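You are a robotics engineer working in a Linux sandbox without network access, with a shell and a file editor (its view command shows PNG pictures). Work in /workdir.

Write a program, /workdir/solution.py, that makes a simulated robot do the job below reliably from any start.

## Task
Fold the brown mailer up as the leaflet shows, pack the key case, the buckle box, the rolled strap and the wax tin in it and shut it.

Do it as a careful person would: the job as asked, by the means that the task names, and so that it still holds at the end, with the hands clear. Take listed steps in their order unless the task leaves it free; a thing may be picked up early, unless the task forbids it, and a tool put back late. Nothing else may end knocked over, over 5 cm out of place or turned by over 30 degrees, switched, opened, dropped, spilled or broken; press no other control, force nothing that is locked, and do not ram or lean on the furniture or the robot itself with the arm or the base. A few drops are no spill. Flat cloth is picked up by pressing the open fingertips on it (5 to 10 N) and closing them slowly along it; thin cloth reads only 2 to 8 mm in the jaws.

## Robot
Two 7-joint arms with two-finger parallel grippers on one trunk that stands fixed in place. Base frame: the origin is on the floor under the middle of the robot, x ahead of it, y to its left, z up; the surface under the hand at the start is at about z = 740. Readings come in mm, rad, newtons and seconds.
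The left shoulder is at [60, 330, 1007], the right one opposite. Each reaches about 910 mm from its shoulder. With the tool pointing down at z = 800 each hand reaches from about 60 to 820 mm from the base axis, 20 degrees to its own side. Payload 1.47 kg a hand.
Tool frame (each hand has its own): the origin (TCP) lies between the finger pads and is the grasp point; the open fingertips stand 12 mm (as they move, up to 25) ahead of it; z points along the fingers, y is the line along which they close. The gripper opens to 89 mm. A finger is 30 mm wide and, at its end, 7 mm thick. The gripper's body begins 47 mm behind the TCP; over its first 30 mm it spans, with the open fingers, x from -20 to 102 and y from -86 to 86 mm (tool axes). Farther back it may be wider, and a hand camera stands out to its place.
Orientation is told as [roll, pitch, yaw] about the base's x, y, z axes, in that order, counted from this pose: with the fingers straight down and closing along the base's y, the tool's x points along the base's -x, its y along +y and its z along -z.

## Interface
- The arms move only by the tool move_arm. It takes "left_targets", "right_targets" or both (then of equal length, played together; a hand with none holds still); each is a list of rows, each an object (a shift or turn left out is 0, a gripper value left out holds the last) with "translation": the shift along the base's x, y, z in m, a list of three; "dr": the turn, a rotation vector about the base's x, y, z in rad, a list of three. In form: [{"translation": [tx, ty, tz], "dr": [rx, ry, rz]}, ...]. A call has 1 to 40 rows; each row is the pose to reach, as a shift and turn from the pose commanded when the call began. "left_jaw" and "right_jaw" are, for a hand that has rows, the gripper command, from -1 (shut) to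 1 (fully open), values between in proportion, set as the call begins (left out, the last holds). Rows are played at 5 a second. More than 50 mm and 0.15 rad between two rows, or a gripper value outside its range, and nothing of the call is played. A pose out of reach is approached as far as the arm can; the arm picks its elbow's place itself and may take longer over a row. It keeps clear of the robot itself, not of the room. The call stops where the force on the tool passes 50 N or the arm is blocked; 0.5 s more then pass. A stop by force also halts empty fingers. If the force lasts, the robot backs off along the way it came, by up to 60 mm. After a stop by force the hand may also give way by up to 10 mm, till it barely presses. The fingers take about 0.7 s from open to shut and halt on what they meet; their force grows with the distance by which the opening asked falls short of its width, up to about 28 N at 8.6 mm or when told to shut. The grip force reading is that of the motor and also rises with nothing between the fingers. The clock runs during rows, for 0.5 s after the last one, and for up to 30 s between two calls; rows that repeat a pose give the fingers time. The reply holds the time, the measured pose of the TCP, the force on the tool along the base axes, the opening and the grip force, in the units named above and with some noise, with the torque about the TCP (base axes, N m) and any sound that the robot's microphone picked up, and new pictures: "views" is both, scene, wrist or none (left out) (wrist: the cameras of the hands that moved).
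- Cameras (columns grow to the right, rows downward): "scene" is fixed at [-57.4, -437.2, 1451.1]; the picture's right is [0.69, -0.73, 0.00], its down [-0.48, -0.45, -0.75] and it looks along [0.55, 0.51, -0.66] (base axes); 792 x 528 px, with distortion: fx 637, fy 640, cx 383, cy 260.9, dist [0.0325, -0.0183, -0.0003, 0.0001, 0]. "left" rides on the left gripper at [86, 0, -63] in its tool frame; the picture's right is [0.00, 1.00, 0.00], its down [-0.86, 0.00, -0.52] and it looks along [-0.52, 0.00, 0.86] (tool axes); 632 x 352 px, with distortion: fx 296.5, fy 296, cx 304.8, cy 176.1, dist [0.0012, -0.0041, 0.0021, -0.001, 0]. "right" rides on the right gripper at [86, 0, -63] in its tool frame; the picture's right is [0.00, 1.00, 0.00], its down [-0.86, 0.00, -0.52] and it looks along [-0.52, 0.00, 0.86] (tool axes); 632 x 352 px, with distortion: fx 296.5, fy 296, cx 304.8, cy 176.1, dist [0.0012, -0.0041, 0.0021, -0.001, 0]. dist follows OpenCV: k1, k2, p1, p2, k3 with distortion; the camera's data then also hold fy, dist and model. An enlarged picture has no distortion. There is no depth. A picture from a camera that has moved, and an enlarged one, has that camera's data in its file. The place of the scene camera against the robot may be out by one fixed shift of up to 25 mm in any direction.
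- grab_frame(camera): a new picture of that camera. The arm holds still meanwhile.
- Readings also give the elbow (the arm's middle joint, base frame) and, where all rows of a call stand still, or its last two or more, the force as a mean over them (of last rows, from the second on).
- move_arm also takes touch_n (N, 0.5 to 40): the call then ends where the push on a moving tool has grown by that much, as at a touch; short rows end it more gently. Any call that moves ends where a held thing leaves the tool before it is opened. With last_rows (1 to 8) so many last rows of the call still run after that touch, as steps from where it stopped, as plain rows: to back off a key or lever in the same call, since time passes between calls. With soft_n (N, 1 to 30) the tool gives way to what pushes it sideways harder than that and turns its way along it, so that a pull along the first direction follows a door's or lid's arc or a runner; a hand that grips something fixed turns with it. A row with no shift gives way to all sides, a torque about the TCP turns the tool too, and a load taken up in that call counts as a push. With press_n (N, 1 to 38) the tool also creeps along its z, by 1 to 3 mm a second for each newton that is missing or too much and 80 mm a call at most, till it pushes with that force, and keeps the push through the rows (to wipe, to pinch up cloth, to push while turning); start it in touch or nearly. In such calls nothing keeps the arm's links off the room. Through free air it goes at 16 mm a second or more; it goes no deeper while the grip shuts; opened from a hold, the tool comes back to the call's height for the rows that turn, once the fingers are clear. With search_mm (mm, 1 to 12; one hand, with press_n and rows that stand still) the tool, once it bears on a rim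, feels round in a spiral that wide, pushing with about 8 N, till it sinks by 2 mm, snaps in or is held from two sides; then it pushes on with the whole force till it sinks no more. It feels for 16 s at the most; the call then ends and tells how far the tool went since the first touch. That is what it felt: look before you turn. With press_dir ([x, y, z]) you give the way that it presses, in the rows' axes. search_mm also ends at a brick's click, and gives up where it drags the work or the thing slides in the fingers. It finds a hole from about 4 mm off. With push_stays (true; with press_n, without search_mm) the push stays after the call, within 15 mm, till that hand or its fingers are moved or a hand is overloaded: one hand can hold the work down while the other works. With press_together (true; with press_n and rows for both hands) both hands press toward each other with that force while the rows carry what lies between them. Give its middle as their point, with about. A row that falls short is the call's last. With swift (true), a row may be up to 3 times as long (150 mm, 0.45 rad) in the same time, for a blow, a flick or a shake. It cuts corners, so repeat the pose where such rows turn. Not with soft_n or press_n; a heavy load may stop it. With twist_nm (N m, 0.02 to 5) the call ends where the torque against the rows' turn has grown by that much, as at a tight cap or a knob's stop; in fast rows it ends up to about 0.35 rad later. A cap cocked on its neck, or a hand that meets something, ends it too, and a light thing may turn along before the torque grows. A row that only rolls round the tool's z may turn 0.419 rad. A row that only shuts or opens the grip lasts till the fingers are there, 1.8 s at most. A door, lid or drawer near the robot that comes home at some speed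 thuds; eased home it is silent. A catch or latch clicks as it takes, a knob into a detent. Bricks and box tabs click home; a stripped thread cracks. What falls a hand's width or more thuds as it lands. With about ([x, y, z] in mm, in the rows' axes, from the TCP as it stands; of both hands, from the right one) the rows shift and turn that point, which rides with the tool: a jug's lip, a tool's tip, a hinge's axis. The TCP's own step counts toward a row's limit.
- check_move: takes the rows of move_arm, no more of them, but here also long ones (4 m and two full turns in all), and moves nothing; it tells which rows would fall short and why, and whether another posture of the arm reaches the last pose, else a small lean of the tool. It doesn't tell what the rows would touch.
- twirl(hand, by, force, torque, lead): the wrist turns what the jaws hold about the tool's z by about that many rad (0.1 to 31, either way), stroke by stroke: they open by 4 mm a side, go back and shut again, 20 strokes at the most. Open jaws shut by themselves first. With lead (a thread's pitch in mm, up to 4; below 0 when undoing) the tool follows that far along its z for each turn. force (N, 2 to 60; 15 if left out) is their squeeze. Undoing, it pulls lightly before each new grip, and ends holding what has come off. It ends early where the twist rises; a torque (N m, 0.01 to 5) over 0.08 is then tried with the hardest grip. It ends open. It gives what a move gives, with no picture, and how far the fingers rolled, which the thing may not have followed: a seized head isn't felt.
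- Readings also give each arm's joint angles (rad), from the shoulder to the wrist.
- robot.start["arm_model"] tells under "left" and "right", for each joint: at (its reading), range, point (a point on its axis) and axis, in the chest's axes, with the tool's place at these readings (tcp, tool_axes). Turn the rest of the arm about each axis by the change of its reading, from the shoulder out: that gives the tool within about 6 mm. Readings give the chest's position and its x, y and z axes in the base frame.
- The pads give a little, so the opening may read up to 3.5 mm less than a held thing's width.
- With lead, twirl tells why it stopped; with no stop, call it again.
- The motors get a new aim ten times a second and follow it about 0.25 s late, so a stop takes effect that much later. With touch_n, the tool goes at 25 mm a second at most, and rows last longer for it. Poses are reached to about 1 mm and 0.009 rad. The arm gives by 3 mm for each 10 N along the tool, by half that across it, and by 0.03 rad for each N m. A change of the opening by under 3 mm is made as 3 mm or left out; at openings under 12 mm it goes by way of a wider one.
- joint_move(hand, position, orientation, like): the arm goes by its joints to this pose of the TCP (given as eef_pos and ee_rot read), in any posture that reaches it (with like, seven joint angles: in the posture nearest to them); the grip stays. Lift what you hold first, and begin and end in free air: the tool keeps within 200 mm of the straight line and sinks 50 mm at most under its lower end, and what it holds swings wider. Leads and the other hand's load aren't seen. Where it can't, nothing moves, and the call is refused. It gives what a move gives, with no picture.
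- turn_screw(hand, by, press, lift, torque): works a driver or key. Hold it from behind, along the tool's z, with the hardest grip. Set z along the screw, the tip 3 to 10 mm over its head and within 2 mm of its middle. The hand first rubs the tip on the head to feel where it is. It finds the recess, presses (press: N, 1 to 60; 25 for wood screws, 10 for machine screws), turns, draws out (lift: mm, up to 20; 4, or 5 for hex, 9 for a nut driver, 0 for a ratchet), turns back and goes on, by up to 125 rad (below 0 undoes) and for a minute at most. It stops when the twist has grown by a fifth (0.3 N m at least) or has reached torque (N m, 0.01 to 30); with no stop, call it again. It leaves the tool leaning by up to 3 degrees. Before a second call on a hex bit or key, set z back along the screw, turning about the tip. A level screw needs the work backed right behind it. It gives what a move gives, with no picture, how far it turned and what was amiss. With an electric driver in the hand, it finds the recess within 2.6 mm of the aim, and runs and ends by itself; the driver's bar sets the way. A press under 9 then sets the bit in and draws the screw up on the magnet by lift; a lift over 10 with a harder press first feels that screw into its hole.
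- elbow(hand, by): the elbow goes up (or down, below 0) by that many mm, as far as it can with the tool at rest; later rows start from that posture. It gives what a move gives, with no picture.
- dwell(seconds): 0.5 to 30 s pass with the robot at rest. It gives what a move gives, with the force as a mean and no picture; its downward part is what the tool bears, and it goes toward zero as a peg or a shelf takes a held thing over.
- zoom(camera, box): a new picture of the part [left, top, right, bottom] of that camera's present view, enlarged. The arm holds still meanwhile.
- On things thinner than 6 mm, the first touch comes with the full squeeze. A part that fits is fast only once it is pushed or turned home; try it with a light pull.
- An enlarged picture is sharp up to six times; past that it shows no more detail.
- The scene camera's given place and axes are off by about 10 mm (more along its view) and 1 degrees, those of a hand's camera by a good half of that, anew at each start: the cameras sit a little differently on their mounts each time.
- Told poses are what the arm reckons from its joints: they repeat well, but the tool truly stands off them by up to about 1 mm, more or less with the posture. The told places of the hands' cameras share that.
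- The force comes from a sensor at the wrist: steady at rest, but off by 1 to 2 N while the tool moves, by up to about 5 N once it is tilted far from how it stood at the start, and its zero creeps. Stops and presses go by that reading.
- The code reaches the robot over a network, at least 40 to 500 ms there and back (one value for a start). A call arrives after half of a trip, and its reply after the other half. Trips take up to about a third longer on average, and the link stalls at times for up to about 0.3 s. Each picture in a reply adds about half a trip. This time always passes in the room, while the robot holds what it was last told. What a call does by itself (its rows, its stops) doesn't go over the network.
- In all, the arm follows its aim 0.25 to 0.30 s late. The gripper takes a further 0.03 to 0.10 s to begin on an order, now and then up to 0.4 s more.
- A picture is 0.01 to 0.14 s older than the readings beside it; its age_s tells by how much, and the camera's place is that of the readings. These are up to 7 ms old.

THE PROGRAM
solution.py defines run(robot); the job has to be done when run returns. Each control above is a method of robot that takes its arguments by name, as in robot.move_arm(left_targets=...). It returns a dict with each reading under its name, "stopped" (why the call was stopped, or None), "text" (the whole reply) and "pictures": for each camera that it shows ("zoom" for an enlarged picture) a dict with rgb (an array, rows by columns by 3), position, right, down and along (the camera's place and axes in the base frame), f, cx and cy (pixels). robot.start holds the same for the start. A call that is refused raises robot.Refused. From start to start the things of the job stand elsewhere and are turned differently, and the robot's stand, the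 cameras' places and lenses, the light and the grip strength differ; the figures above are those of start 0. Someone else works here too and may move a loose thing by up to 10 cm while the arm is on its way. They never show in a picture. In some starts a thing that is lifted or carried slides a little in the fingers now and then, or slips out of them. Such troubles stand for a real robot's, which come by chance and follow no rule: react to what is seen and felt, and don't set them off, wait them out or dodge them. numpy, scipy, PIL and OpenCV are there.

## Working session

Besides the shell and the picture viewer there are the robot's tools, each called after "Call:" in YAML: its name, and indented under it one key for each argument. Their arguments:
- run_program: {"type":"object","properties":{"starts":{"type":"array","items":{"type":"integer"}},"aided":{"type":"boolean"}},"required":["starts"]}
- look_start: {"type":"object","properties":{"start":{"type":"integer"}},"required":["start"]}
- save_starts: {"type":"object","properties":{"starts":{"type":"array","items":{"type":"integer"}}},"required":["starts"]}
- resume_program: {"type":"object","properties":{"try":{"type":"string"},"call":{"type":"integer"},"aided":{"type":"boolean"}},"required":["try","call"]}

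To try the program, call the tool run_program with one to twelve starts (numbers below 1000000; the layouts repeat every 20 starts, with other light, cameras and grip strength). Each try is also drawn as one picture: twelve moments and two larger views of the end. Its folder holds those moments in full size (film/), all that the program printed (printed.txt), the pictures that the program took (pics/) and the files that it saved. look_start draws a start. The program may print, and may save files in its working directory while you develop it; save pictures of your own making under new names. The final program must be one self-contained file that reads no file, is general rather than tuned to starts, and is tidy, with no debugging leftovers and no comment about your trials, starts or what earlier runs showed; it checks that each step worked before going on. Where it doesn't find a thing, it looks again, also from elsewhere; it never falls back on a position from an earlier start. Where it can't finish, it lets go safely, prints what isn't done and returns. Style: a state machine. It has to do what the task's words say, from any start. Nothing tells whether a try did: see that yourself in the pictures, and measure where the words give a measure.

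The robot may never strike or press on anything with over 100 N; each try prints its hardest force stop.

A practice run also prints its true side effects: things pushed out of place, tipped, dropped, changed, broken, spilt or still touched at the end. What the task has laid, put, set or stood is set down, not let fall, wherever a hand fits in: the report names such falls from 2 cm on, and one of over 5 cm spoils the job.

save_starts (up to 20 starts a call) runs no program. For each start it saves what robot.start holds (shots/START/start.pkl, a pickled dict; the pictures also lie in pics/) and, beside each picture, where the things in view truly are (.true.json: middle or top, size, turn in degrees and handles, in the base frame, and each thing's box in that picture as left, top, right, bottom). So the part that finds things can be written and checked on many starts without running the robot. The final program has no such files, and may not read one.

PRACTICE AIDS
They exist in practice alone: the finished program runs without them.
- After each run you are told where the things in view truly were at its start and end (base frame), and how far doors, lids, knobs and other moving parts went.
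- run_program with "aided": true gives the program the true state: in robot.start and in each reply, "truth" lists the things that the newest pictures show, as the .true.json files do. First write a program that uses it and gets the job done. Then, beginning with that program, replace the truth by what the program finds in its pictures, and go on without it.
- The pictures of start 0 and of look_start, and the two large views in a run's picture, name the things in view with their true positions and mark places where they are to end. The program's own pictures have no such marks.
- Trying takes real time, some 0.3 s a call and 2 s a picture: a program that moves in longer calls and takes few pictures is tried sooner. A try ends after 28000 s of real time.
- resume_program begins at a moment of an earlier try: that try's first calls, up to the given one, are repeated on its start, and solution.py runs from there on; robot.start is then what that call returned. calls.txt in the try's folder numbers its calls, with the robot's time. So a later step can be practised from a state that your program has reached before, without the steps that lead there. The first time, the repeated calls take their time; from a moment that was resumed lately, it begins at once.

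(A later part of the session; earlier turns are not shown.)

```bash
cd /workdir && cat src/d_poses.py src/b_arms.py src/f_main.py
```

```text
# ---------------------------------------------------------------- where the hands go
# Tool poses in the mailer's frame. `angle` is that of the crease being folded.

PRY_OPENING = 60


def lowest(pose):
    """The height of the lowest corner of the closed fingertips."""
    return pose([(a * x, b * y, tip_reach(0) - z) for a in (1, -1) for b in (1, -1)
                 for x, y, z in ((15.5, 7, 0), (8.5, 13, 8))])[:, 2].min()


def standing(x, y, towards, tilt, camera):
    """Closed fingers that stand on the flat card."""
    pose = fingers(vec(x, y, 0), lean(towards, tilt), camera)
    return pose + Z * (CARD - lowest(pose))


def touching(panel, point, back, camera):
    """Closed fingers whose tips touch the outside of a panel at a point of the blank."""
    pose = fingers(panel(point), back, camera)
    across = pose.R[:, :2]
    return pose - across @ (vec(15.5, 8) * np.tanh(3 * panel.R[:, 2] @ across))


def above(pose, height=130):
    return pose + Z * max(0, height - pose.p[2])


def aside(side, pose):
    """Where a hand that is turned like `pose` is well clear of the mailer."""
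    return Pose((-30, side * 270, above(pose).p[2] + 40), pose.R)


def post(side):
    """From where a hand's camera sees the whole mailer."""
    return viewing(vec(20, 0, 20), lean(vec(-0.15, side, 0), 40), side * Y, 440)


def in_notch(side, gap, height):
    """Closed fingers in one of two opposite notches of the flat blank."""
    return fingers(vec(side * (80.5 + gap), side * (166.5 + gap), height), Z, X)


def on_floor(side):
    return standing(-3, side * 50, side * Y, 20, side * Y)


def at_wing_edge(angle, radius=171, under=0, tilt=6):
    """One finger at the far edge of the left wing, which lifts the lid and the back wall, or `under` mm past it."""
    slant = turn(Z, np.degrees(np.arctan(0.355 * max(cos(angle), 0))))
    point = vec(64 + radius * cos(angle) + 1.5 * sin(angle), 116, 1.5 + radius * sin(angle) - 1.5 * cos(angle))
    back = turn(X, -np.interp(angle, [20, 70], [0, 15])) @ lean(slant @ X, tilt)
    return fingers(point - back * under, back, slant @ Y, PRY_OPENING, slant @ X)


def behind_lid(angle, radius=170):
    """The same finger wedged under the wing's edge."""
    return at_wing_edge(angle, radius, np.interp(angle, [1, 8.5, 20, 100], [0, 22, 22, 16]),
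                        np.interp(angle, [10, 40, 90, 150], [22, 15, 6, 14]))


def at_front_edge(angle, radius=62, under=0, tilt=7):
    """One finger at the free edge of the front wall, or `under` mm past it."""
    wall = vec(-cos(angle), 0, sin(angle))
    point = vec(-64, 62, 1.5) + wall * radius - 1.5 * vec(sin(angle), 0, cos(angle))
    back = turn(X, np.interp(angle, [30, 90], [0, 10])) @ lean(-X, tilt)
    return fingers(point - (back if angle < 90 + tilt else wall) * under, back, -Y, PRY_OPENING, -X)


def on_front_wall(angle):
    return touching(folded("front", {"front": angle}), vec(-117, 62, 0), turn(X, 10) @ lean(-X, 20), -Y)


def on_ear(side, wall, wall_angle, angle, radius=42, gap=0):
    ear, back = f"{HAND[side]} {wall} ear", wall == "back"
    panel = folded(ear, {wall: wall_angle, ear: angle})
    out = turn(Z, side * back * np.interp(angle, [-20, 40, 130], [-20, 0, 32])) @ (side * Y)
    point = vec(76 if back else -82, side * (100 + radius), -gap)
    pose = touching(panel, point, lean(out, 33), out)
    pose.p[2] = fingers(panel(point), lean(out, 33), out).p[2]
    return pose + Z * max(0, 7 - lowest(pose))


def over_ear(side, wall, angle, gap=0):
    """Closed fingers on the upper edge of an ear that is folded in; pressing it down draws its wall upright."""
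    ear, way = f"{HAND[side]} {wall} ear", 1 if wall == "back" else -1
    point = folded(ear, {wall: angle, ear: 84})(vec(way * (117.5 + gap), side * 142.5, 1.5))
    return fingers(point, lean(-X, 18), side * Y) + Z * (2.5 if wall == "back" else 4)


def at_side_edge(side, angle):
    """Closed fingers at the front edge of a side flap."""
    return fingers(vec(-75.5, side * (103 + 102 * cos(angle)), 102 * sin(angle)), Z, X)


def across_side(side, out, height, tilt=0, opening=0, finger=None, pitch=17):
    """Fingers that close across a side wall."""
    return fingers(vec(-30, side * out, height), turn(X, -side * tilt) @ lean(-X, pitch), X, opening, finger)


def under_side(side, angle, radius=113):
    return across_side(side, 107 + radius * cos(angle) + 9 * sin(angle), 1.5 + radius * sin(angle) - 9 * cos(angle),
                       35, 0, -side * Y, np.interp(angle, [20, 70], [0, 17]))


def rolling(side, angle, opening, tilt, outer=86):
    """Open fingers, the inner one on the inner wall, which has been rolled over by `angle`."""
    name, half = HAND[side], (angle + 90 - outer) / 2
    panel = folded(name + " inner", {name + " outer": outer, name + " top": half, name + " inner": half})
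    R, normal = across_side(side, 0, 0, tilt).R, panel.R[:, 2]
    inward = R[:, 1] * np.sign(R[:, 1] @ (-side * Y))
    point = panel(vec(0, side * 219, -15.5 * abs(R[:, 0] @ normal) - max(0, 7 * inward @ normal)))
    return across_side(side, side * point[1], point[2], tilt, opening, -side * Y)


def on_side_wall(side):
    return fingers(vec(-35, side * 99.5, 68.5), lean(-X, 10), side * Y)


def before_lid(angle):
    """Closed fingers at the inside of the upright lid."""
    return fingers(lid_panel("lid", angle)(vec(272, -50, CARD + 7)), lean(-X, 35), -Y)


def on_good(good):
    """The grip on a thing, in its own frame; it leans away from the lid the more, the nearer the thing goes to it."""
    pitch = np.interp(good.spot[0], [-10, 27], [0, 17])
    return fingers(vec(0, 0, good.grip + 15.5 * sin(pitch)), lean(-X, pitch), -X, good.width)


def beside_good(good, y, height):
    """Fingers that push a thing along the box's floor, when its middle is at `y`."""
    pitch = np.interp(good.end[0], [-15, 15], [0, 12])
    y -= np.sign(good.end[1]) * (good.width / 2 + 15.5)
    return fingers(vec(good.end[0], y, height + 15 * sin(pitch)), lean(-X, pitch), Y, 16)


def lid_panel(name, lid, angle=0):
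    return folded(name, {name: angle, "back": 89.6, "lid": lid})


def on_wing(side, angle, lid=0, tilt=2, out=0):
    back = X * cos(tilt) + side * Y * sin(tilt)
    return lid_panel(HAND[side] + " wing", lid, angle) @ fingers(vec(213, side * 125, 1.5) + back * out, back, -side * Y)


def on_lid(angle, radius, y, gap=0):
    back = lean(X, np.interp(angle, [45, 70], [15, 0]))
    return touching(lid_panel("lid", angle), vec(127 + radius, y, -gap), back, -Y)


def behind_box(gap=0):
    return fingers(vec(80.5 + gap, -25, 42), turn(X, -33) @ lean(X, 12), X, 56)


def on_tuck(lid, angle, out=0):
    """Fingers that pinch the tuck from its right end."""
    return lid_panel("tuck", lid, angle) @ fingers(vec(293, -62 - out, 1.5), -Y, -X)


def astride_tuck(lid, angle, radius, opening=54):
    """Open fingers astride the tuck's crease: one tip on the tuck at `radius`, the other on the lid."""
    extra = CARD / 2 * np.tan(np.radians(angle / 2))
    along = np.sqrt(opening ** 2 - ((radius + extra) * sin(angle)) ** 2) - (radius + extra) * cos(angle) - extra
    front = lid_panel("tuck", lid, angle)(vec(252 + radius, -25, 0))
    rear = lid_panel("lid", lid)(vec(252 - along, -25, 0))
    return fingers((front + rear) / 2, np.cross(rear - front, Y), -Y, opening)


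# Where the mailer is worked on: the place wished for (x, y, yaw), how readily it yields below and above that, the
# points that sweep the table on the way there, those that need free room there and those that must be over the table.
Station = namedtuple("Station", "place below above sweeps needs on_table")


def station(place, below, above, panels, hands, on_table):
    sweeps = np.vstack([RIMS[name][0] for name in PANELS if any(word in name for word in panels)])
    hands, on_table = (np.array([(x, y, 0) for x, y in points], float) for points in (hands, on_table))
    return Station(vec(*place), vec(*below), vec(*above), sweeps, np.vstack([sweeps, hands]), on_table)


FOR_WALLS = station((440, 205, 18), (6, 14, 2), (20, 12, 2), PANELS, [(265, 130), (250, 160)], [(-130, 45), (-130, 80)])
FOR_SIDES = station((470, 210, 18), (8, 10, 1.5), (8, 6, 1.5), ("floor", "outer", "inner"),
                    both_sides([(-50, 255), (-10, 255)]), both_sides([(-85, 205)]))
FOR_LID = station((500, 150, 22), (8, 6, 1), (6, 6, 1), ("floor",), both_sides([(210, 60)]), both_sides([(-64, 103)]))

# ---------------------------------------------------------------- the arms


class Trouble(Exception):
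    """A step did not work."""


def tool_pose(reply, side):
    R = Rotation.from_euler("xyz", reply[HAND[side] + "_ee_rot"]).as_matrix()
    return Pose(reply[HAND[side] + "_eef_pos"], R @ TOOL_DOWN)


class ArmModel:
    """One arm's kinematics, used to ask for a posture with the elbow upright."""

    def __init__(self, start, side):
        model = start["arm_model"][HAND[side]]
        chest = Pose(start["chest position"], np.array(start["chest axes"], float).T)
        self.at, self.range = np.array(model["at"]), np.array(model["range"])
        self.range[3, 0] = 0.3  # never quite stretched
        self.points, self.axes = chest(model["point"]), np.array(model["axis"]) @ chest.R.T
        self.axes /= np.linalg.norm(self.axes, axis=1)[:, None]
        self.tool = chest @ Pose(model["tcp"], Rotation.from_matrix(np.array(model["tool_axes"]).T).as_matrix())

    def forward(self, joints):
        """The tool's pose and its Jacobian (lengths in units of 300 mm)."""
        moved, points, axes = Pose(), [], []
        turns = Rotation.from_rotvec(self.axes * (joints - self.at)[:, None]).as_matrix()
        for point, axis, R in zip(self.points, self.axes, turns):
            points.append(moved(point))
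            axes.append(moved.R @ axis)
            moved = moved @ Pose(point - R @ point, R)
        tool = moved @ self.tool
        return tool, np.hstack([np.cross(axes, tool.p - np.array(points)) / 300, axes]).T

    @staticmethod
    def strain(joints):
        """How far each joint is from where it leaves the arm most freedom."""
        return joints * vec(0, 0, 0.7, 0, 0.3, 0, 0) + 2 * np.eye(7)[6] * (joints[6] - np.clip(joints[6], -2.2, 2.2))

    def solve(self, goal, joints, relax=0):
        """The joints that reach `goal`, after `relax` steps of easing the posture, and by how much they miss it."""
        for count in range(relax + 8):
            tool, J = self.forward(joints)
            error = np.append((goal.p - tool.p) / 300, Rotation.from_matrix(goal.R @ tool.R.T).as_rotvec())
            inverse = J.T @ np.linalg.inv(J @ J.T + 1e-4 * np.eye(6))
            change = inverse @ error - (count < relax) * 0.6 * (np.eye(7) - inverse @ J) @ self.strain(joints)
            joints = np.clip(joints + change * min(1, 0.4 / (np.abs(change).max() + 1e-9)),
                             self.range[:, 0] + 0.05, self.range[:, 1] - 0.05)
        return joints, 300 * np.linalg.norm(error)

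    def posture(self, pose, then):
        """Joints for `pose` from which a straight move to `then` ends in an easy posture."""
        found = [self.solve(then, vec(0.6, 0.1, 0, 1.6, 0, 1.3, roll), 50) for roll in (-2.5, 0, 2.5)]
        joints = min(found, key=lambda f: f[1] + np.abs(self.strain(f[0])).sum())[0]
        for part in sweep(0, 1, 0.125):
            joints = self.solve(then.towards(pose, part), joints)[0]
        return joints


class Arms:
    """Moves the hands. Poses and forces are told in `frame`, which follows the mailer."""

    ROWS = 40
    MOST_LAG = 24  # an arm that yields much more than this counts as blocked
    JOINT_GIVE = vec(0.9, 0.85, 1.45, 1.3, 0.5, 1.5, 4) / 1000  # rad per N m

    def __init__(self, robot):
        self.robot = robot
        self.last = robot.start
        self.frame = Pose()
        self.aim = {side: self.pose(side) for side in HAND}
        self.model = {side: ArmModel(robot.start, side) for side in HAND}

    def reframe(self, frame):
        self.aim = {side: frame.inverse() @ self.frame @ pose for side, pose in self.aim.items()}
        self.frame = frame

    def read(self, side, name):
        return self.last[f"{HAND[side]}_{name}"]

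    def pose(self, side):
        return self.frame.inverse() @ tool_pose(self.last, side)

    def force(self, side):
        return np.array(self.last.get(f"{HAND[side]}_mean force", self.read(side, "force"))) @ self.frame.R

    def opening(self, side):
        return self.read(side, "gripper_width")

    def settle(self, side):
        """Takes the measured pose for the commanded one; right where the hand bears no load."""
        self.aim[side] = self.pose(side)

    def bearing(self, side, pose, force):
        """The pose to command so that the yielding arm stands at `pose` with its fingertips exerting `force`."""
        along = pose.R[:, 2]
        J = self.model[side].forward(np.array(self.read(side, "joint angles")))[1]
        J = np.vstack([0.3 * self.frame.R.T @ J[:3], self.frame.R.T @ J[3:]])
        give = J @ (self.JOINT_GIVE * (J.T @ np.append(force, np.cross(0.024 * along, force))))
        shift = 1000 * give[:3] + 0.14 * force + 0.16 * along * (along @ force)
        return Pose(pose.p + shift, Rotation.from_rotvec(give[3:]).as_matrix() @ pose.R)

    def press(self, side, pose, force):
        """Sets the fingertips down at `pose` from just above it and makes them exert `force`."""
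        self.move({side: [pose + Z * 12, pose + Z * 3]}, hold=1)
        force = force * min(1, self.MOST_LAG / (np.linalg.norm(self.bearing(side, pose, force).p - pose.p) + 1e-9))
        free = self.force(side)
        self.move({side: self.bearing(side, pose, 0.8 * force)}, step=5, hold=1)
        self.move({side: self.bearing(side, self.aim[side], force + self.force(side) - free)}, step=5, hold=1)
        if (free - self.force(side)) @ force < 0.4 * force @ force:
            raise Trouble(f"the {HAND[side]} hand found nothing to press on")

    def grip(self, sides, thinnest, thickest):
        """Shuts the fingers and checks what is between them."""
        self.move({side: self.aim[side] for side in sides}, dict.fromkeys(sides, 0), hold=3)
        for side in sides:
            if not thinnest < self.opening(side) < thickest:
                raise Trouble(f"the {HAND[side]} hand holds {self.opening(side):.1f} mm")

    def open(self, side, opening):
        self.move({side: self.aim[side]}, {side: opening}, hold=2)

    def dwell(self, seconds):
        self.last = self.robot.dwell(seconds=seconds)

    def swing_to(self, side, pose, then):
        """Goes to a pose in free air by the joints, in a posture fit for working at `then`."""
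        pose, then = self.frame @ pose, self.frame @ then
        self.last = self.robot.joint_move(
            hand=HAND[side], position=pose.p.tolist(), like=self.model[side].posture(pose, then).tolist(),
            orientation=Rotation.from_matrix(pose.R @ TOOL_DOWN).as_euler("xyz").tolist())
        self.settle(side)

    def move(self, ways, jaws=None, step=40.0, hold=0, carrying=False, **options):
        """Plays `ways` (side: a pose, or a list of poses) with rows of at most `step` mm and `hold` rows at rest."""
        ways = {side: way if isinstance(way, list) else [way] for side, way in ways.items()}
        rows = {side: [] for side in ways}
        at = {side: self.aim[side] for side in ways}
        legs = max(map(len, ways.values()))
        for leg in range(legs):
            goal = {side: way[min(leg, len(way) - 1)] for side, way in ways.items()}
            need = [max(np.linalg.norm(goal[side].p - at[side].p) / step,
                        Rotation.from_matrix(goal[side].R @ at[side].R.T).magnitude() / 0.14) for side in ways]
            count = max(1, int(np.ceil(max(need) - 1e-6)))
            pause = count > 1 and step > 20 and leg + 1 < legs  # lets the lagging arm reach a corner
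            for side in ways:
                rows[side] += [at[side].towards(goal[side], (row + 1) / count) for row in range(count)]
                rows[side] += [goal[side]] * pause
            at = goal
        for side in ways:
            rows[side] += [at[side]] * hold
        first, count = 0, len(rows[side])
        while first < count:
            aims = dict(self.aim)
            self.play({side: way[first:first + self.ROWS] for side, way in rows.items()}, jaws or {}, options)
            stopped = self.last["stopped"]
            if stopped and "held thing left" in stopped and not carrying:
                # Card that brushed both fingers was taken for a load: take up the rows and the pushes again.
                first += int(re.search(r"row (\d+)", stopped).group(1)) - 1
                for side in HAND:
                    way = rows.get(side, [aims[side]] * count)
                    rows[side] = [self.aim[side].towards(way[first], part / 4) for part in (1, 2, 3)] + way[first:]
                first, count = 0, len(rows[side])
            elif stopped:
                break
            else:
                first += self.ROWS

    def play(self, rows, jaws, options):
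        call = dict(options)
        for side, way in rows.items():
            start = self.aim[side]
            call[HAND[side] + "_targets"] = [
                {"translation": (self.frame.R @ (pose.p - start.p) / 1000).tolist(),
                 "dr": (self.frame.R @ Rotation.from_matrix(pose.R @ start.R.T).as_rotvec()).tolist()} for pose in way]
            if side in jaws:
                call[HAND[side] + "_jaw"] = float(np.clip(jaws[side] / 44.5 - 1, -1, 1))
        self.last = self.robot.move_arm(**call)
        for side, way in rows.items():
            self.aim[side] = way[-1]
            short = f"{HAND[side]} hand out of reach" in self.last["text"]
            if short and np.linalg.norm(self.pose(side).p - way[-1].p) > 2:
                self.settle(side)
        if self.last["stopped"]:
            for side in HAND:
                self.settle(side)



def run(robot):
    Job(robot).run()
```

Call:
resume_program:
  try: "062_start61"
  call: 187
  aided: true

```text
start 61: the program ran to its end; ended at 664 s after 124 calls; force stops 0; side effects: mailer is still touched; picture: runs/063_start61/film.png
truly, at the start (base frame, mm): brown mailer middle [551.0, 246.0, 741.0], turned -128.0 degrees; key case middle [620.0, -257.0, 758.0], turned 160.0 degrees; brown mailer inside top [554.0, 243.0, 743.0], turned -128.0 degrees; buckle box middle [653.0, -171.0, 759.0], turned 160.0 degrees; rolled strap middle [562.0, -138.0, 759.0], turned 160.0 degrees; wax tin middle [525.0, -223.0, 758.0], turned 160.0 degrees; brown mailer right outer wall middle [467.0, 139.0, 741.0], turned to 0.0 degrees (shut 90.0, open 0.0); brown mailer right wall top middle [446.0, 112.0, 741.0], turned to 0.0 degrees (shut 90.0, open 0.0); brown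 mailer right front ear middle [397.0, 203.0, 741.0], turned to -0.0 degrees (shut 90.0, open 0.0); brown mailer right back ear middle [546.0, 86.0, 741.0], turned to 0.0 degrees (shut 90.0, open 0.0); brown mailer right inner wall middle [425.0, 85.0, 741.0], turned to 0.0 degrees (shut 90.0, open 0.0); brown mailer front wall middle [476.0, 304.0, 741.0], turned to 0.0 degrees (shut 90.0, open 0.0); brown mailer back wall middle [626.0, 187.0, 741.0], turned to -0.0 degrees (shut 90.0, open 0.0); spares board middle [597.0, -193.0, 744.0], turned 160.0 degrees; brown mailer right lid wing middle [630.0, 37.0, 741.0], turned to 0.0 degrees (shut 90.0, open 0.0); brown mailer lid middle [700.0, 129.0, 741.0], turned to 0.0 degrees (shut 90.0, open 0.0)
truly, at the end (base frame, mm): brown mailer middle [470.0, 210.0, 741.0], turned -72.0 degrees; key case middle [620.0, -257.0, 758.0], turned 160.0 degrees; brown mailer inside top [474.0, 211.0, 743.0], turned -72.0 degrees; buckle box middle [653.0, -171.0, 759.0], turned 160.0 degrees; wax tin middle [525.0, -223.0, 758.0], turned 160.0 degrees; brown mailer right front ear middle [467.0, 98.0, 774.0], turned to 80.7 degrees (shut 90.0, open 0.0); brown mailer right back ear middle [549.0, 125.0, 780.0], turned to 79.7 degrees (shut 90.0, open 0.0); brown mailer front wall middle [407.0, 189.0, 773.0], turned to 85.2 degrees (shut 90.0, open 0.0); brown mailer right outer wall middle [513.0, 81.0, 741.0], turned to 0.0 degrees (shut 90.0, open 0.0); brown mailer right wall top middle [523.0, 48.0, 742.0], turned to 3.8 degrees (shut 90.0, open 0.0); brown mailer back wall middle [542.0, 233.0, 771.0], turned to 69.8 degrees (shut 90.0, open 0.0); brown mailer right inner wall middle [534.0, 16.0, 743.0], turned to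 -1.6 degrees (shut 90.0, open 0.0); brown mailer right lid wing middle [605.0, 132.0, 862.0], turned to 0.0 degrees (shut 90.0, open 0.0); brown mailer lid middle [569.0, 242.0, 861.0], turned to 3.8 degrees (shut 90.0, open 0.0); brown mailer left front ear middle [402.0, 297.0, 774.0], turned to 81.4 degrees (shut 90.0, open 0.0); brown mailer left back ear middle [483.0, 324.0, 780.0], turned to 80.6 degrees (shut 90.0, open 0.0)
truly, parts that move: brown mailer right outer wall turns from 90 (shut) to 0 (open) degrees: 0 at the start, 0 to 7.2 on the way, 0 at the end; brown mailer right wall top turns from 90 (shut) to 0 (open) degrees: 0 at the start, -0.7 to 19.4 on the way, 3.8 at the end; brown mailer right front ear turns from 90 (shut) to 0 (open) degrees: -0 at the start, -30.4 to 139.6 on the way, 80.7 at the end; brown mailer right back ear turns from 90 (shut) to 0 (open) degrees: 0 at the start, -0.9 to 137.7 on the way, 79.7 at the end; brown mailer right inner wall turns from 90 (shut) to 0 (open) degrees: 0 at the start, -1.6 to 14.7 on the way, -1.6 at the end; brown mailer front wall turns from 90 (shut) to 0 (open) degrees: 0 at the start, 0 to 149 on the way, 85.2 at the end; brown mailer back wall turns from 90 (shut) to 0 (open) degrees: -0 at the start, -0 to 100.2 on the way, 69.8 at the end; brown mailer right lid wing turns from 90 (shut) to 0 (open) degrees: 0 at the start, 0 to 0 on the way, 0 at the end
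[215] lift the left side: the finger slipped off the edge
[278] lift the right side: the finger slipped off the edge
[311] lift the right side: the finger slipped off the edge
end recover call 311 t 664 shorts []
```

```bash
cd /workdir && sed -n 290,385p src/e_job.py
```

```text
        def pushing(a, share=1):
            force = vec(np.interp(a, [0, 90, 125], [0, 4, 2]), 0, np.interp(a, [0, 90, 125], [4.5, 0, -4]))
            return arms.bearing(RIGHT, at_front_edge(a, 62, np.interp(a, [20, 100], [13, 10]), 20), share * force)

        def pressing(a, share=1):
            way = unit(vec(sin(a), 0, cos(a) - np.interp(a, [90, 140], [0, 0.6])))
            return arms.bearing(RIGHT, on_front_wall(a), share * np.interp(a, [45, 90, 135, 152], [0, 4, 7, 14]) * way)

        start = at_front_edge(0, 70) + Z * 10 if angle < 16 else at_front_edge(first, 72, 0, 20)
        self.approach({LEFT: floor + Z * 14, RIGHT: start}, {LEFT: 0, RIGHT: PRY_OPENING})
        self.expect({"front": 89})
        if angle < 16:
            arms.press(LEFT, floor, vec(-6, 0, -30))
            self.pry(RIGHT, at_front_edge, lambda a: vec(cos(a), 0, -sin(a)), lambda a: vec(sin(a), 0, cos(a)),
                     13, 4, 48, 0.85)
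            arms.move({RIGHT: [at_front_edge(a, np.interp(a, [20, 34, 48], [70, 61, 59])) for a in sweep(48, 20, 4)]})
        arms.move({RIGHT: at_front_edge(first, 68, 13, 20)}, hold=2)
        arms.move({LEFT: [floor, floor + Z * 14, flap + Z * 14]}, step=25)
        arms.press(LEFT, flap, vec(-2, 0, -30))
        arms.move({RIGHT: [pushing(a) for a in sweep(first, 105, 3)]}, hold=5)
        arms.move({RIGHT: [pushing(a, 0.3) for a in sweep(105, 50, 8)] + [pushing(50, 0) + vec(-25, 0, 45)]})
        arms.move({RIGHT: [pressing(38) + Z * 50, pressing(38) + Z * 45, pressing(38)]}, {RIGHT: 0}, step=15)
        arms.move({RIGHT: [pressing(a) for a in (*sweep(38, 128, 4), *sweep(128, 151, 1.5))]}, hold=1)
        arms.dwell(8)
        arms.move({RIGHT: [pressing(a, 0.3) for a in sweep(151, 70, 5)]}, hold=1)
        arms.move({RIGHT: [on_front_wall(70), on_front_wall(70) + Z * 70],
                   LEFT: [flap, flap + Z * 15, flap + vec(-20, 90, 60)]})
        self.mailer = self.mailer.changed({"left front ear": -19, "right front ear": -19})

    def ears(self, side):
        """Bends each ear of one side far in, so that it springs back to about square."""
        arms, floor = self.arms, on_floor(-side)
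        self.approach({side: on_ear(side, "front", 87, -38, 47, 4) + side * Y * 60, -side: floor + Z * 14},
                      {LEFT: 0, RIGHT: 0})
        arms.press(-side, floor, -Z * 25)
        for wall, wall_angle, first in (("front", 87, -38), ("back", 74, -22)):
            tip = partial(on_ear, side, wall, wall_angle)
            self.expect({f"{HAND[side]} {wall} ear": 80})
            if wall == "back":
                arms.move({side: tip(first, 47, 4) + side * Y * 75 + Z * 10}, hold=1)
            arms.move({side: tip(first, 47, 4)}, step=20)
            arms.move({side: [tip(a, np.interp(a, [0, 40], [47, 42])) for a in sweep(first, 143, 5)]}, hold=2)
            arms.dwell(4)
            arms.move({side: [tip(a) for a in sweep(143, 55, 10)] + [tip(55) + side * Y * 85]}, hold=1)
        arms.move({-side: [floor, floor + Z * 15]})

    def lift_side(self, side):
        """Pries a side flap up until it keeps enough of a slope for a finger to get under it."""
        arms, edge = self.arms, partial(at_side_edge, side)
        floor = standing(-3, side * 55, -side * Y, 10, -side * Y)
        self.approach({side: edge(0) + vec(-8, 0, 12), -side: floor + Z * 14}, {LEFT: 0, RIGHT: 0})
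        arms.press(-side, floor, vec(-3, 0, -32))
        self.expect({HAND[side] + " outer": 17})
        squeeze = np.clip(0.23 * arms.force(-side)[2], 5.8, 7.5)
        self.pry(side, edge, lambda a: X, lambda a: vec(0, -side * sin(a), cos(a)), squeeze, 1.7, 42, 0.9)
        arms.move({side: [arms.bearing(side, edge(a), X * np.interp(a, [18, 30], [0, 5])) for a in sweep(42, 18, 4)]
                   + [edge(18) - X * 10]})
        arms.move({side: [edge(18) - X * 10, edge(18) + vec(-10, side * 60, 0)], -side: [floor, floor + Z * 30]}, step=25)

    def roll_side(self, side):
        """Raises a side wall, rolls its inner wall over the ears and presses its tabs into the floor."""
        arms, name, floor = self.arms, HAND[side], on_floor(-side)
        self.approach({side: under_side(side, 10, 150), -side: floor + Z * 14}, {LEFT: 0, RIGHT: 0})
        arms.press(-side, floor, -Z * 25)
        self.expect({name + " outer": 90, name + " top": 88, name + " inner": 92})
        arms.move({side: [under_side(side, a, np.interp(a, [40, 75], [113, 118])) for a in (10, *sweep(10, 78, 4))]
                   + [rolling(side, 0, 0, 35)]}, step=15, hold=1)
        arms.move({side: rolling(side, 0, 60, 35)}, {side: 60}, hold=1)
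        arms.move({side: [rolling(side, a, 60, np.interp(a, [0, 85], [35, 30])) for a in sweep(0, 85, 5)]}, hold=2)
        if first := self.mailer.angles[HAND[-side] + " inner"] < 85:
            self.square_walls(-side)
        for angle, opening, tilt in ((108, 53, 20), (125, 46, 12), (140, 40, 6), (150, 34, 0)):
            arms.move({side: rolling(side, angle, opening, tilt, 85)}, {side: opening}, step=4, hold=3)
        arms.move({side: across_side(side, 93, 25)}, {side: 26}, step=2, hold=3)
        if first:
            arms.move({-side: arms.pose(-side) + Z * 25}, step=5)
        for out, height in ((96, 26), (98, 28), (99.5, 30), (99.5, 32)):
            arms.move({side: across_side(side, out, height)}, {side: 0}, step=1, hold=6)
            if arms.opening(side) < 11:
                break
        arms.move({side: across_side(side, 99.5, 23)}, step=2, hold=8)
        if not 7 < arms.opening(side) < 11:
            raise Trouble(f"the {name} wall is {arms.opening(side):.1f} mm thick")
        top = across_side(side, 98, 72.5)
        arms.move({side: across_side(side, 99.5, 26)}, {side: 30}, hold=2)
        arms.move({side: top + Z * 16}, step=15, hold=1)
        arms.move({side: top + Z * 14}, {side: 0}, hold=1)
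        arms.press(side, top, -Z * 22)
        arms.dwell(2)
        arms.move({side: [top, top + Z * 5, top + Z * 60]}, step=20)
        arms.move({-side: [arms.pose(-side) + Z * height for height in (0, 8, 90)]}, step=20)
        self.mailer = self.mailer.changed({"front": 88.5, "back": 88.5, name + " front ear": 90, name + " back ear": 90})

    def square_walls(self, side):
        """Draws the front and back walls upright by the ears of one side, so that the other side can roll over."""
        arms = self.arms
```

```bash
cd /workdir && cat runs/063_start61/printed.txt | head -20; wc -l runs/063_start61/trace.txt; cut -c1-260 runs/063_start61/trace.txt | sed -n 1,130p
```

```text
[215] lift the left side: the finger slipped off the edge
[278] lift the right side: the finger slipped off the edge
[311] lift the right side: the finger slipped off the edge
end recover call 311 t 664 shorts []
74 runs/063_start61/trace.txt
187 t433 L[0 0 0]w0 R[-0 -0 0]w0 (471,210,-0) 18/0 LFE=82 LBE=81 front=85 back=70 RBE=80
== lift the left side at call 187 t433
188 t436 L[0 0 -0]w0 R[-0 -0 -0]w0 (471,210,-0) 18/0 RFE=81
192 t441 L[-0 0 0]w0 R[-0 -0 -0]w0 (471,210,-0) 18/0 lid=4
   look [470.8 209.5  18.1] misfit 0.005 0.5s err [-0.2 -0.5  0.1] 
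197 t450 L[0 0 -0]w60 R[-0 -0 -0]w0 (471,210,-0) 18/0 
   look [470.6 209.8  18.1] misfit 0.005 0.7s err [-0.4 -0.2  0.1] 
202 t457 L[0 0 0]w60 R[-0 -1 18]w0 (471,210,-0) 18/0 
203 t458 L[-0 0 0]w60 R[-1 -3 24]w0 (471,210,-0) 18/0 
205 t462 L[-1 0 4]w60 R[-1 -3 24]w0 (471,210,-0) 18/0 
206 t464 L[-0 7 2]w62 R[-1 -3 24]w0 (471,210,-0) 18/0 
207 t466 L[0 7 1]w62 R[-1 -3 24]w0 (471,210,-0) 18/0 
208 t467 L[2 9 -0]w62 R[-1 -3 24]w0 (471,210,-0) 18/0 
209 t469 L[1 9 0]w62 R[-1 -3 24]w0 (471,210,-0) 18/0 
210 t470 L[-1 8 2]w62 R[-1 -3 24]w0 (471,210,-0) 18/0 
211 t472 L[0 7 0]w62 R[-1 -3 24]w0 (471,210,-0) 18/0 LI=2
212 t475 L[-0 7 1]w62 R[-1 -3 24]w0 (471,210,-0) 18/0 LT=6 LI=5
213 t476 L[1 6 1]w61 R[-1 -3 24]w0 (471,210,-0) 18/0 LO=5 LT=9 LI=8
214 t479 L[2 4 1]w61 R[-1 -3 24]w0 (471,210,-0) 18/0 LO=11 LT=12 LI=12
215 t482 L[0 0 -0]w60 R[-1 -3 24]w0 (471,210,-0) 18/0 LO=1 LT=-0 LI=0
!!  Trouble('the finger slipped off the edge')
== recover at call 215 t482
216 t483 L[0 0 -0]w60 R[-0 -0 2]w0 (470,209,-0) 18/0 
217 t485 L[-0 0 -0]w60 R[-1 -0 -0]w0 (470,209,-0) 18/0 
   measure [470.9 209.2  18.2] misfit 0.005 3.5s err [0.9 0.2 0.2] 
== lift the left side at call 225 t496
   look [470.7 209.2  18.1] misfit 0.007 0.5s err [0.7 0.2 0.1] 
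   look [470.5 209.6  18.1] misfit 0.005 0.7s err [0.5 0.6 0.1] {'LFE': (86, 82)}
239 t519 L[-0 0 -0]w60 R[-2 -1 17]w0 (471,210,-0) 18/0 
240 t520 L[-0 0 -0]w60 R[-0 -2 23]w0 (471,210,-0) 18/0 
242 t524 L[-1 0 3]w60 R[-0 -2 23]w0 (471,210,-0) 18/0 
243 t526 L[0 7 2]w62 R[-0 -2 23]w0 (471,210,-0) 18/0 
244 t528 L[1 9 -0]w62 R[-0 -2 24]w0 (471,210,-0) 18/0 
245 t530 L[1 9 0]w62 R[-1 -2 24]w0 (471,210,-0) 18/0 LT=2 LI=2
246 t532 L[1 6 0]w62 R[-1 -2 24]w0 (471,210,-0) 18/0 LT=5 LI=5
247 t534 L[1 6 1]w62 R[-1 -3 24]w0 (471,210,-0) 18/0 LO=4 LT=9 LI=9
248 t536 L[1 4 1]w61 R[-1 -2 24]w0 (471,210,-0) 18/0 LO=11 LT=13 LI=12
249 t539 L[1 4 1]w61 R[-1 -2 24]w0 (471,210,-0) 18/0 LO=20 LT=14 LI=14
250 t541 L[1 3 1]w61 R[-1 -2 24]w0 (471,210,-0) 18/0 LO=28
252 t547 L[-0 0 -0]w60 R[-1 -2 24]w0 (471,210,-0) 18/0 LO=8 LT=3 LI=-0
253 t549 L[-0 0 -0]w60 R[-1 -0 0]w0 (471,210,-0) 18/0 
== lift the right side at call 253 t549
   look [470.7 209.3  18.2] misfit 0.005 0.5s err [-0.3 -0.7  0.2] {'LFE': (86, 82)}
263 t573 L[-0 0 0]w0 R[-1 -0 -0]w60 (471,210,-0) 18/0 
   look [470.8 209.1  18.2] misfit 0.005 0.8s err [-0.2 -0.9  0.2] {'LFE': (87, 82)}
268 t580 L[-3 3 27]w0 R[-1 0 0]w60 (471,210,-0) 18/0 
269 t581 L[1 3 30]w0 R[-1 0 -0]w60 (471,210,-0) 18/0 
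270 t583 L[1 3 30]w0 R[-1 0 -0]w60 (471,209,-0) 18/0 
271 t585 L[1 3 30]w0 R[-2 0 3]w60 (471,209,-0) 18/0 
272 t588 L[1 3 30]w0 R[-0 -7 1]w62 (471,209,-0) 18/0 
274 t591 L[1 3 30]w0 R[0 -7 0]w62 (471,210,-0) 18/0 RI=3 RT=3
275 t593 L[1 3 30]w0 R[2 -7 1]w62 (471,210,-0) 18/0 RI=7 RT=7
276 t595 L[1 3 31]w0 R[1 -6 1]w61 (471,210,-0) 18/0 RI=12 RT=12 RO=2
277 t598 L[1 3 31]w0 R[1 -5 1]w61 (470,210,-0) 18/0 RI=15 RT=16 RO=7
278 t600 L[1 3 31]w0 R[-1 0 -0]w60 (470,210,-0) 18/0 RI=-2 RT=2 RO=0
!!  Trouble('the finger slipped off the edge')
== recover at call 278 t600
279 t602 L[-1 1 3]w0 R[-1 -0 -0]w60 (470,210,-0) 18/0 
280 t603 L[-0 0 -0]w0 R[-1 0 -0]w60 (470,210,-0) 18/0 
   measure [470.6 209.3  18.1] misfit 0.007 3.5s err [ 0.6 -0.7  0.1] {'LFE': (87, 82)}
== lift the right side at call 288 t619
   look [470.6 209.4  18.1] misfit 0.006 0.5s err [ 0.6 -0.6  0.1] {'LFE': (88, 82)}
   look [470.8 209.2  18.1] misfit 0.006 0.9s err [ 0.8 -0.8  0.1] {'LFE': (88, 82)}
302 t645 L[-1 3 26]w0 R[-1 0 -0]w60 (470,210,-0) 18/0 
303 t647 L[1 2 30]w0 R[-1 0 -0]w60 (470,210,-0) 18/0 
305 t650 L[1 2 30]w0 R[-1 1 2]w60 (470,209,-0) 18/0 
306 t653 L[1 2 30]w0 R[-1 -7 1]w62 (470,210,-0) 18/0 
307 t655 L[1 2 30]w0 R[-2 -6 0]w62 (470,210,-0) 18/0 RI=1 RT=6
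308 t657 L[1 2 30]w0 R[-0 -7 1]w62 (470,210,-0) 18/0 RI=5 RT=10
309 t659 L[1 2 30]w0 R[-0 -5 1]w61 (470,210,-0) 18/0 RI=10 RT=15 RO=2
310 t662 L[1 2 30]w0 R[-0 -4 1]w61 (470,210,-0) 18/0 RI=13 RT=19 RO=7
311 t664 L[1 2 30]w0 R[-1 0 -0]w60 (470,210,-0) 18/0 RI=-2 RT=4 RO=0
!!  Trouble('the finger slipped off the edge')
== recover at call 311 t664
```

```bash
cd /workdir && cat dev/t33.py; for s in 61; do awk '/== lift the left side/{p=1} /== roll the left/{p=0} p' runs/062_start$s/trace.txt | cut -c1-200 | grep -v look; done
```

```text
exec(open('/workdir/dev/view.py').read().split("if __"+"name__")[0])
for run in sorted(glob.glob('/workdir/runs/%s*'%sys.argv[1])):
    log=pickle.load(open(run+'/log.pkl','rb')); line=''; last=None
    for e in log:
        if not e['tag'].startswith('lift') or e['what']!='move_arm': continue
        side=0 if 'left' in e['tag'] else 1; n=('left','right')[side]
        F,H=state(e); T=H[side][0]; tip=T(vec(0,0,tip_reach(0)))
        if abs(tip[0]+75.5)>9.5 or tip[2]>75:
            if line: print(run[-7:],last,line); line=''
            continue
        q=folded(n+' inner',e['ang']).inverse()(tip); f=np.array(e.get(n+'_mean force',e[n+'_force']))@F.R; last=n
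        line+=f" | {e['ang'][n+' outer']:.0f}: z{q[2]:.1f} y{abs(q[1]):.0f} f{f[0]:.1f},{f[1]:.1f},{f[2]:.1f}"
== lift the left side at call 187 t433
202 t457 L[-0 0 0]w0 R[-1 -1 17]w0 (471,210,-0) 18/0 
203 t458 L[-0 0 0]w0 R[2 -1 22]w0 (471,210,-0) 18/0 
205 t462 L[-2 1 5]w0 R[2 -1 22]w0 (471,210,-0) 18/0 
206 t464 L[-3 -1 -0]w0 R[2 -1 22]w0 (471,210,-0) 18/0 
207 t466 L[-5 1 -0]w0 R[2 -1 22]w0 (471,210,-0) 18/0 
208 t468 L[-6 0 -0]w0 R[2 -0 22]w0 (471,210,-0) 18/0 
209 t469 L[-5 0 -1]w0 R[2 -0 22]w0 (471,210,-0) 18/0 LO=4
210 t472 L[-5 0 -1]w0 R[3 -0 22]w0 (471,210,-0) 18/0 LO=8
211 t474 L[-5 -0 -2]w0 R[3 0 22]w0 (471,210,-0) 17/0 LO=13 LT=2
212 t476 L[-1 0 -0]w0 R[3 0 22]w0 (471,210,-0) 17/0 LO=2 LT=0
!!  Trouble('the finger slipped off the edge')
== recover at call 212 t476
213 t478 L[0 0 -0]w0 R[-1 -0 2]w0 (471,210,-0) 17/0 
214 t480 L[0 1 -0]w0 R[-0 -0 0]w0 (471,210,-0) 17/0 
   measure [471.1 209.9  17.3] misfit 0.005 3.8s err [ 0.1 -0.1  0.3] 
== lift the left side at call 222 t493
236 t518 L[0 0 -0]w0 R[-1 -2 17]w0 (471,210,-0) 17/0 
237 t519 L[-0 -0 -0]w0 R[2 0 22]w0 (471,210,-0) 17/0 
239 t524 L[-2 1 5]w0 R[2 0 22]w0 (471,210,-0) 17/0 
240 t526 L[-4 -1 0]w0 R[2 0 22]w0 (471,210,-0) 17/0 
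241 t528 L[-6 0 -0]w0 R[2 0 22]w0 (471,210,-0) 17/0 
242 t530 L[-6 0 -1]w0 R[3 0 22]w0 (471,210,-0) 17/0 LO=6
243 t532 L[-6 0 -1]w0 R[3 0 22]w0 (471,210,-0) 17/0 LO=10
244 t534 L[-5 0 -1]w0 R[3 0 22]w0 (471,210,-0) 17/0 LO=16 LT=2
245 t536 L[-0 0 -0]w0 R[3 0 22]w0 (471,210,-0) 16/0 LO=2
!!  Trouble('the finger slipped off the edge')
== recover at call 245 t536
246 t538 L[-0 0 -0]w0 R[-1 1 2]w0 (470,210,-0) 17/0 
247 t539 L[-0 0 -0]w0 R[-1 -0 -0]w0 (470,209,-0) 17/0 
   measure [470.9 209.1  16.4] misfit 0.006 3.5s err [ 0.9  0.1 -0.6] {'LFE': (88, 82)}
== lift the left side at call 255 t553
269 t577 L[-0 0 -0]w0 R[-1 -1 17]w0 (470,210,-0) 17/0 
270 t579 L[-0 0 -0]w0 R[2 0 22]w0 (470,210,-0) 17/0 
272 t583 L[-0 0 3]w0 R[2 1 22]w0 (470,209,-0) 17/0 
273 t585 L[-4 -1 -0]w0 R[2 1 22]w0 (470,209,-0) 16/0 
274 t586 L[-6 1 -0]w0 R[2 1 22]w0 (470,209,-0) 16/0 
275 t588 L[-6 0 -1]w0 R[2 1 22]w0 (470,209,-0) 16/0 LO=6
276 t591 L[-5 -2 -1]w0 R[2 1 22]w0 (470,209,-0) 16/0 LO=11
277 t593 L[-6 1 -1]w0 R[2 1 22]w0 (470,209,-0) 16/0 LO=16
278 t595 L[-4 -0 -2]w0 R[2 1 22]w0 (470,209,-0) 16/0 LO=23 LT=4 LI=2
279 t598 L[-0 -0 -0]w0 R[2 1 22]w0 (470,209,-0) 16/0 LO=4 LT=0 LI=1
!!  Trouble('the finger slipped off the edge')
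== recover at call 279 t598
280 t599 L[-0 0 -0]w0 R[-1 -0 1]w0 (470,209,-0) 16/0 
   measure [470.7 209.1  15.7] misfit 0.006 2.5s err [ 0.7  0.1 -0.3] {'LFE': (89, 82)}
== lift the left side at call 289 t612
303 t634 L[0 0 -0]w0 R[-1 -1 16]w0 (470,209,-0) 16/0 
304 t635 L[0 0 -0]w0 R[0 -1 22]w0 (470,209,-0) 16/0 
305 t637 L[0 0 -0]w0 R[0 -1 23]w0 (470,209,-0) 16/0 
307 t641 L[-4 -0 -0]w0 R[0 -1 22]w0 (470,209,-0) 16/0 
308 t643 L[-5 0 -0]w0 R[0 -1 22]w0 (470,209,-0) 16/0 
309 t645 L[-5 -0 -1]w0 R[1 -0 22]w0 (471,210,-0) 16/0 LO=8
310 t647 L[-5 -0 -1]w0 R[1 -0 22]w0 (471,210,-0) 15/0 LO=12
311 t649 L[-5 1 -0]w0 R[3 0 22]w0 (471,210,-0) 15/0 LO=18
312 t651 L[-5 -0 -2]w0 R[3 1 22]w0 (471,210,-0) 15/0 LO=25 LT=4
313 t654 L[-4 -1 -1]w0 R[3 1 22]w0 (471,210,-0) 15/0 LO=36
314 t656 L[-5 0 -1]w0 R[3 1 22]w0 (471,210,-0) 15/0 LO=46
315 t660 L[-5 -0 -1]w0 R[3 1 21]w0 (471,210,-0) 15/0 
316 t662 L[-0 0 -0]w0 R[3 1 21]w0 (471,210,-0) 15/0 LO=20 LT=1 LI=1
317 t664 L[0 0 -0]w0 R[-0 0 -0]w0 (470,210,-0) 15/0 
== lift the right side at call 317 t664
332 t689 L[0 0 24]w0 R[-1 -0 0]w0 (470,210,-0) 15/0 
333 t690 L[3 2 32]w0 R[-1 0 0]w0 (470,210,-0) 15/0 
336 t696 L[3 2 32]w0 R[-5 1 -0]w0 (470,210,-0) 15/0 
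337 t698 L[3 2 32]w0 R[-9 -0 -0]w0 (470,210,-0) 15/0 
338 t700 L[3 2 32]w0 R[-9 -0 -1]w0 (470,210,-0) 15/0 RO=4
339 t702 L[3 2 32]w0 R[-7 0 -1]w0 (471,210,-0) 15/0 RO=8
340 t704 L[3 2 31]w0 R[-8 -0 -1]w0 (471,210,-0) 15/0 RO=13
341 t706 L[4 2 31]w0 R[-6 -0 -2]w0 (471,210,-0) 15/0 RO=21
342 t709 L[4 1 31]w0 R[-8 -0 -1]w0 (471,210,-0) 15/0 RO=32
343 t711 L[4 1 31]w0 R[-7 -1 -0]w0 (471,210,-0) 15/0 RO=41
344 t715 L[4 1 31]w0 R[-7 -1 0]w0 (471,210,-0) 16/0 
345 t717 L[4 1 31]w0 R[-1 -0 0]w0 (471,210,-0) 16/0 RO=17 RT=1
346 t719 L[-0 0 -1]w0 R[-1 -0 -0]w0 (471,210,-0) 16/0 
```

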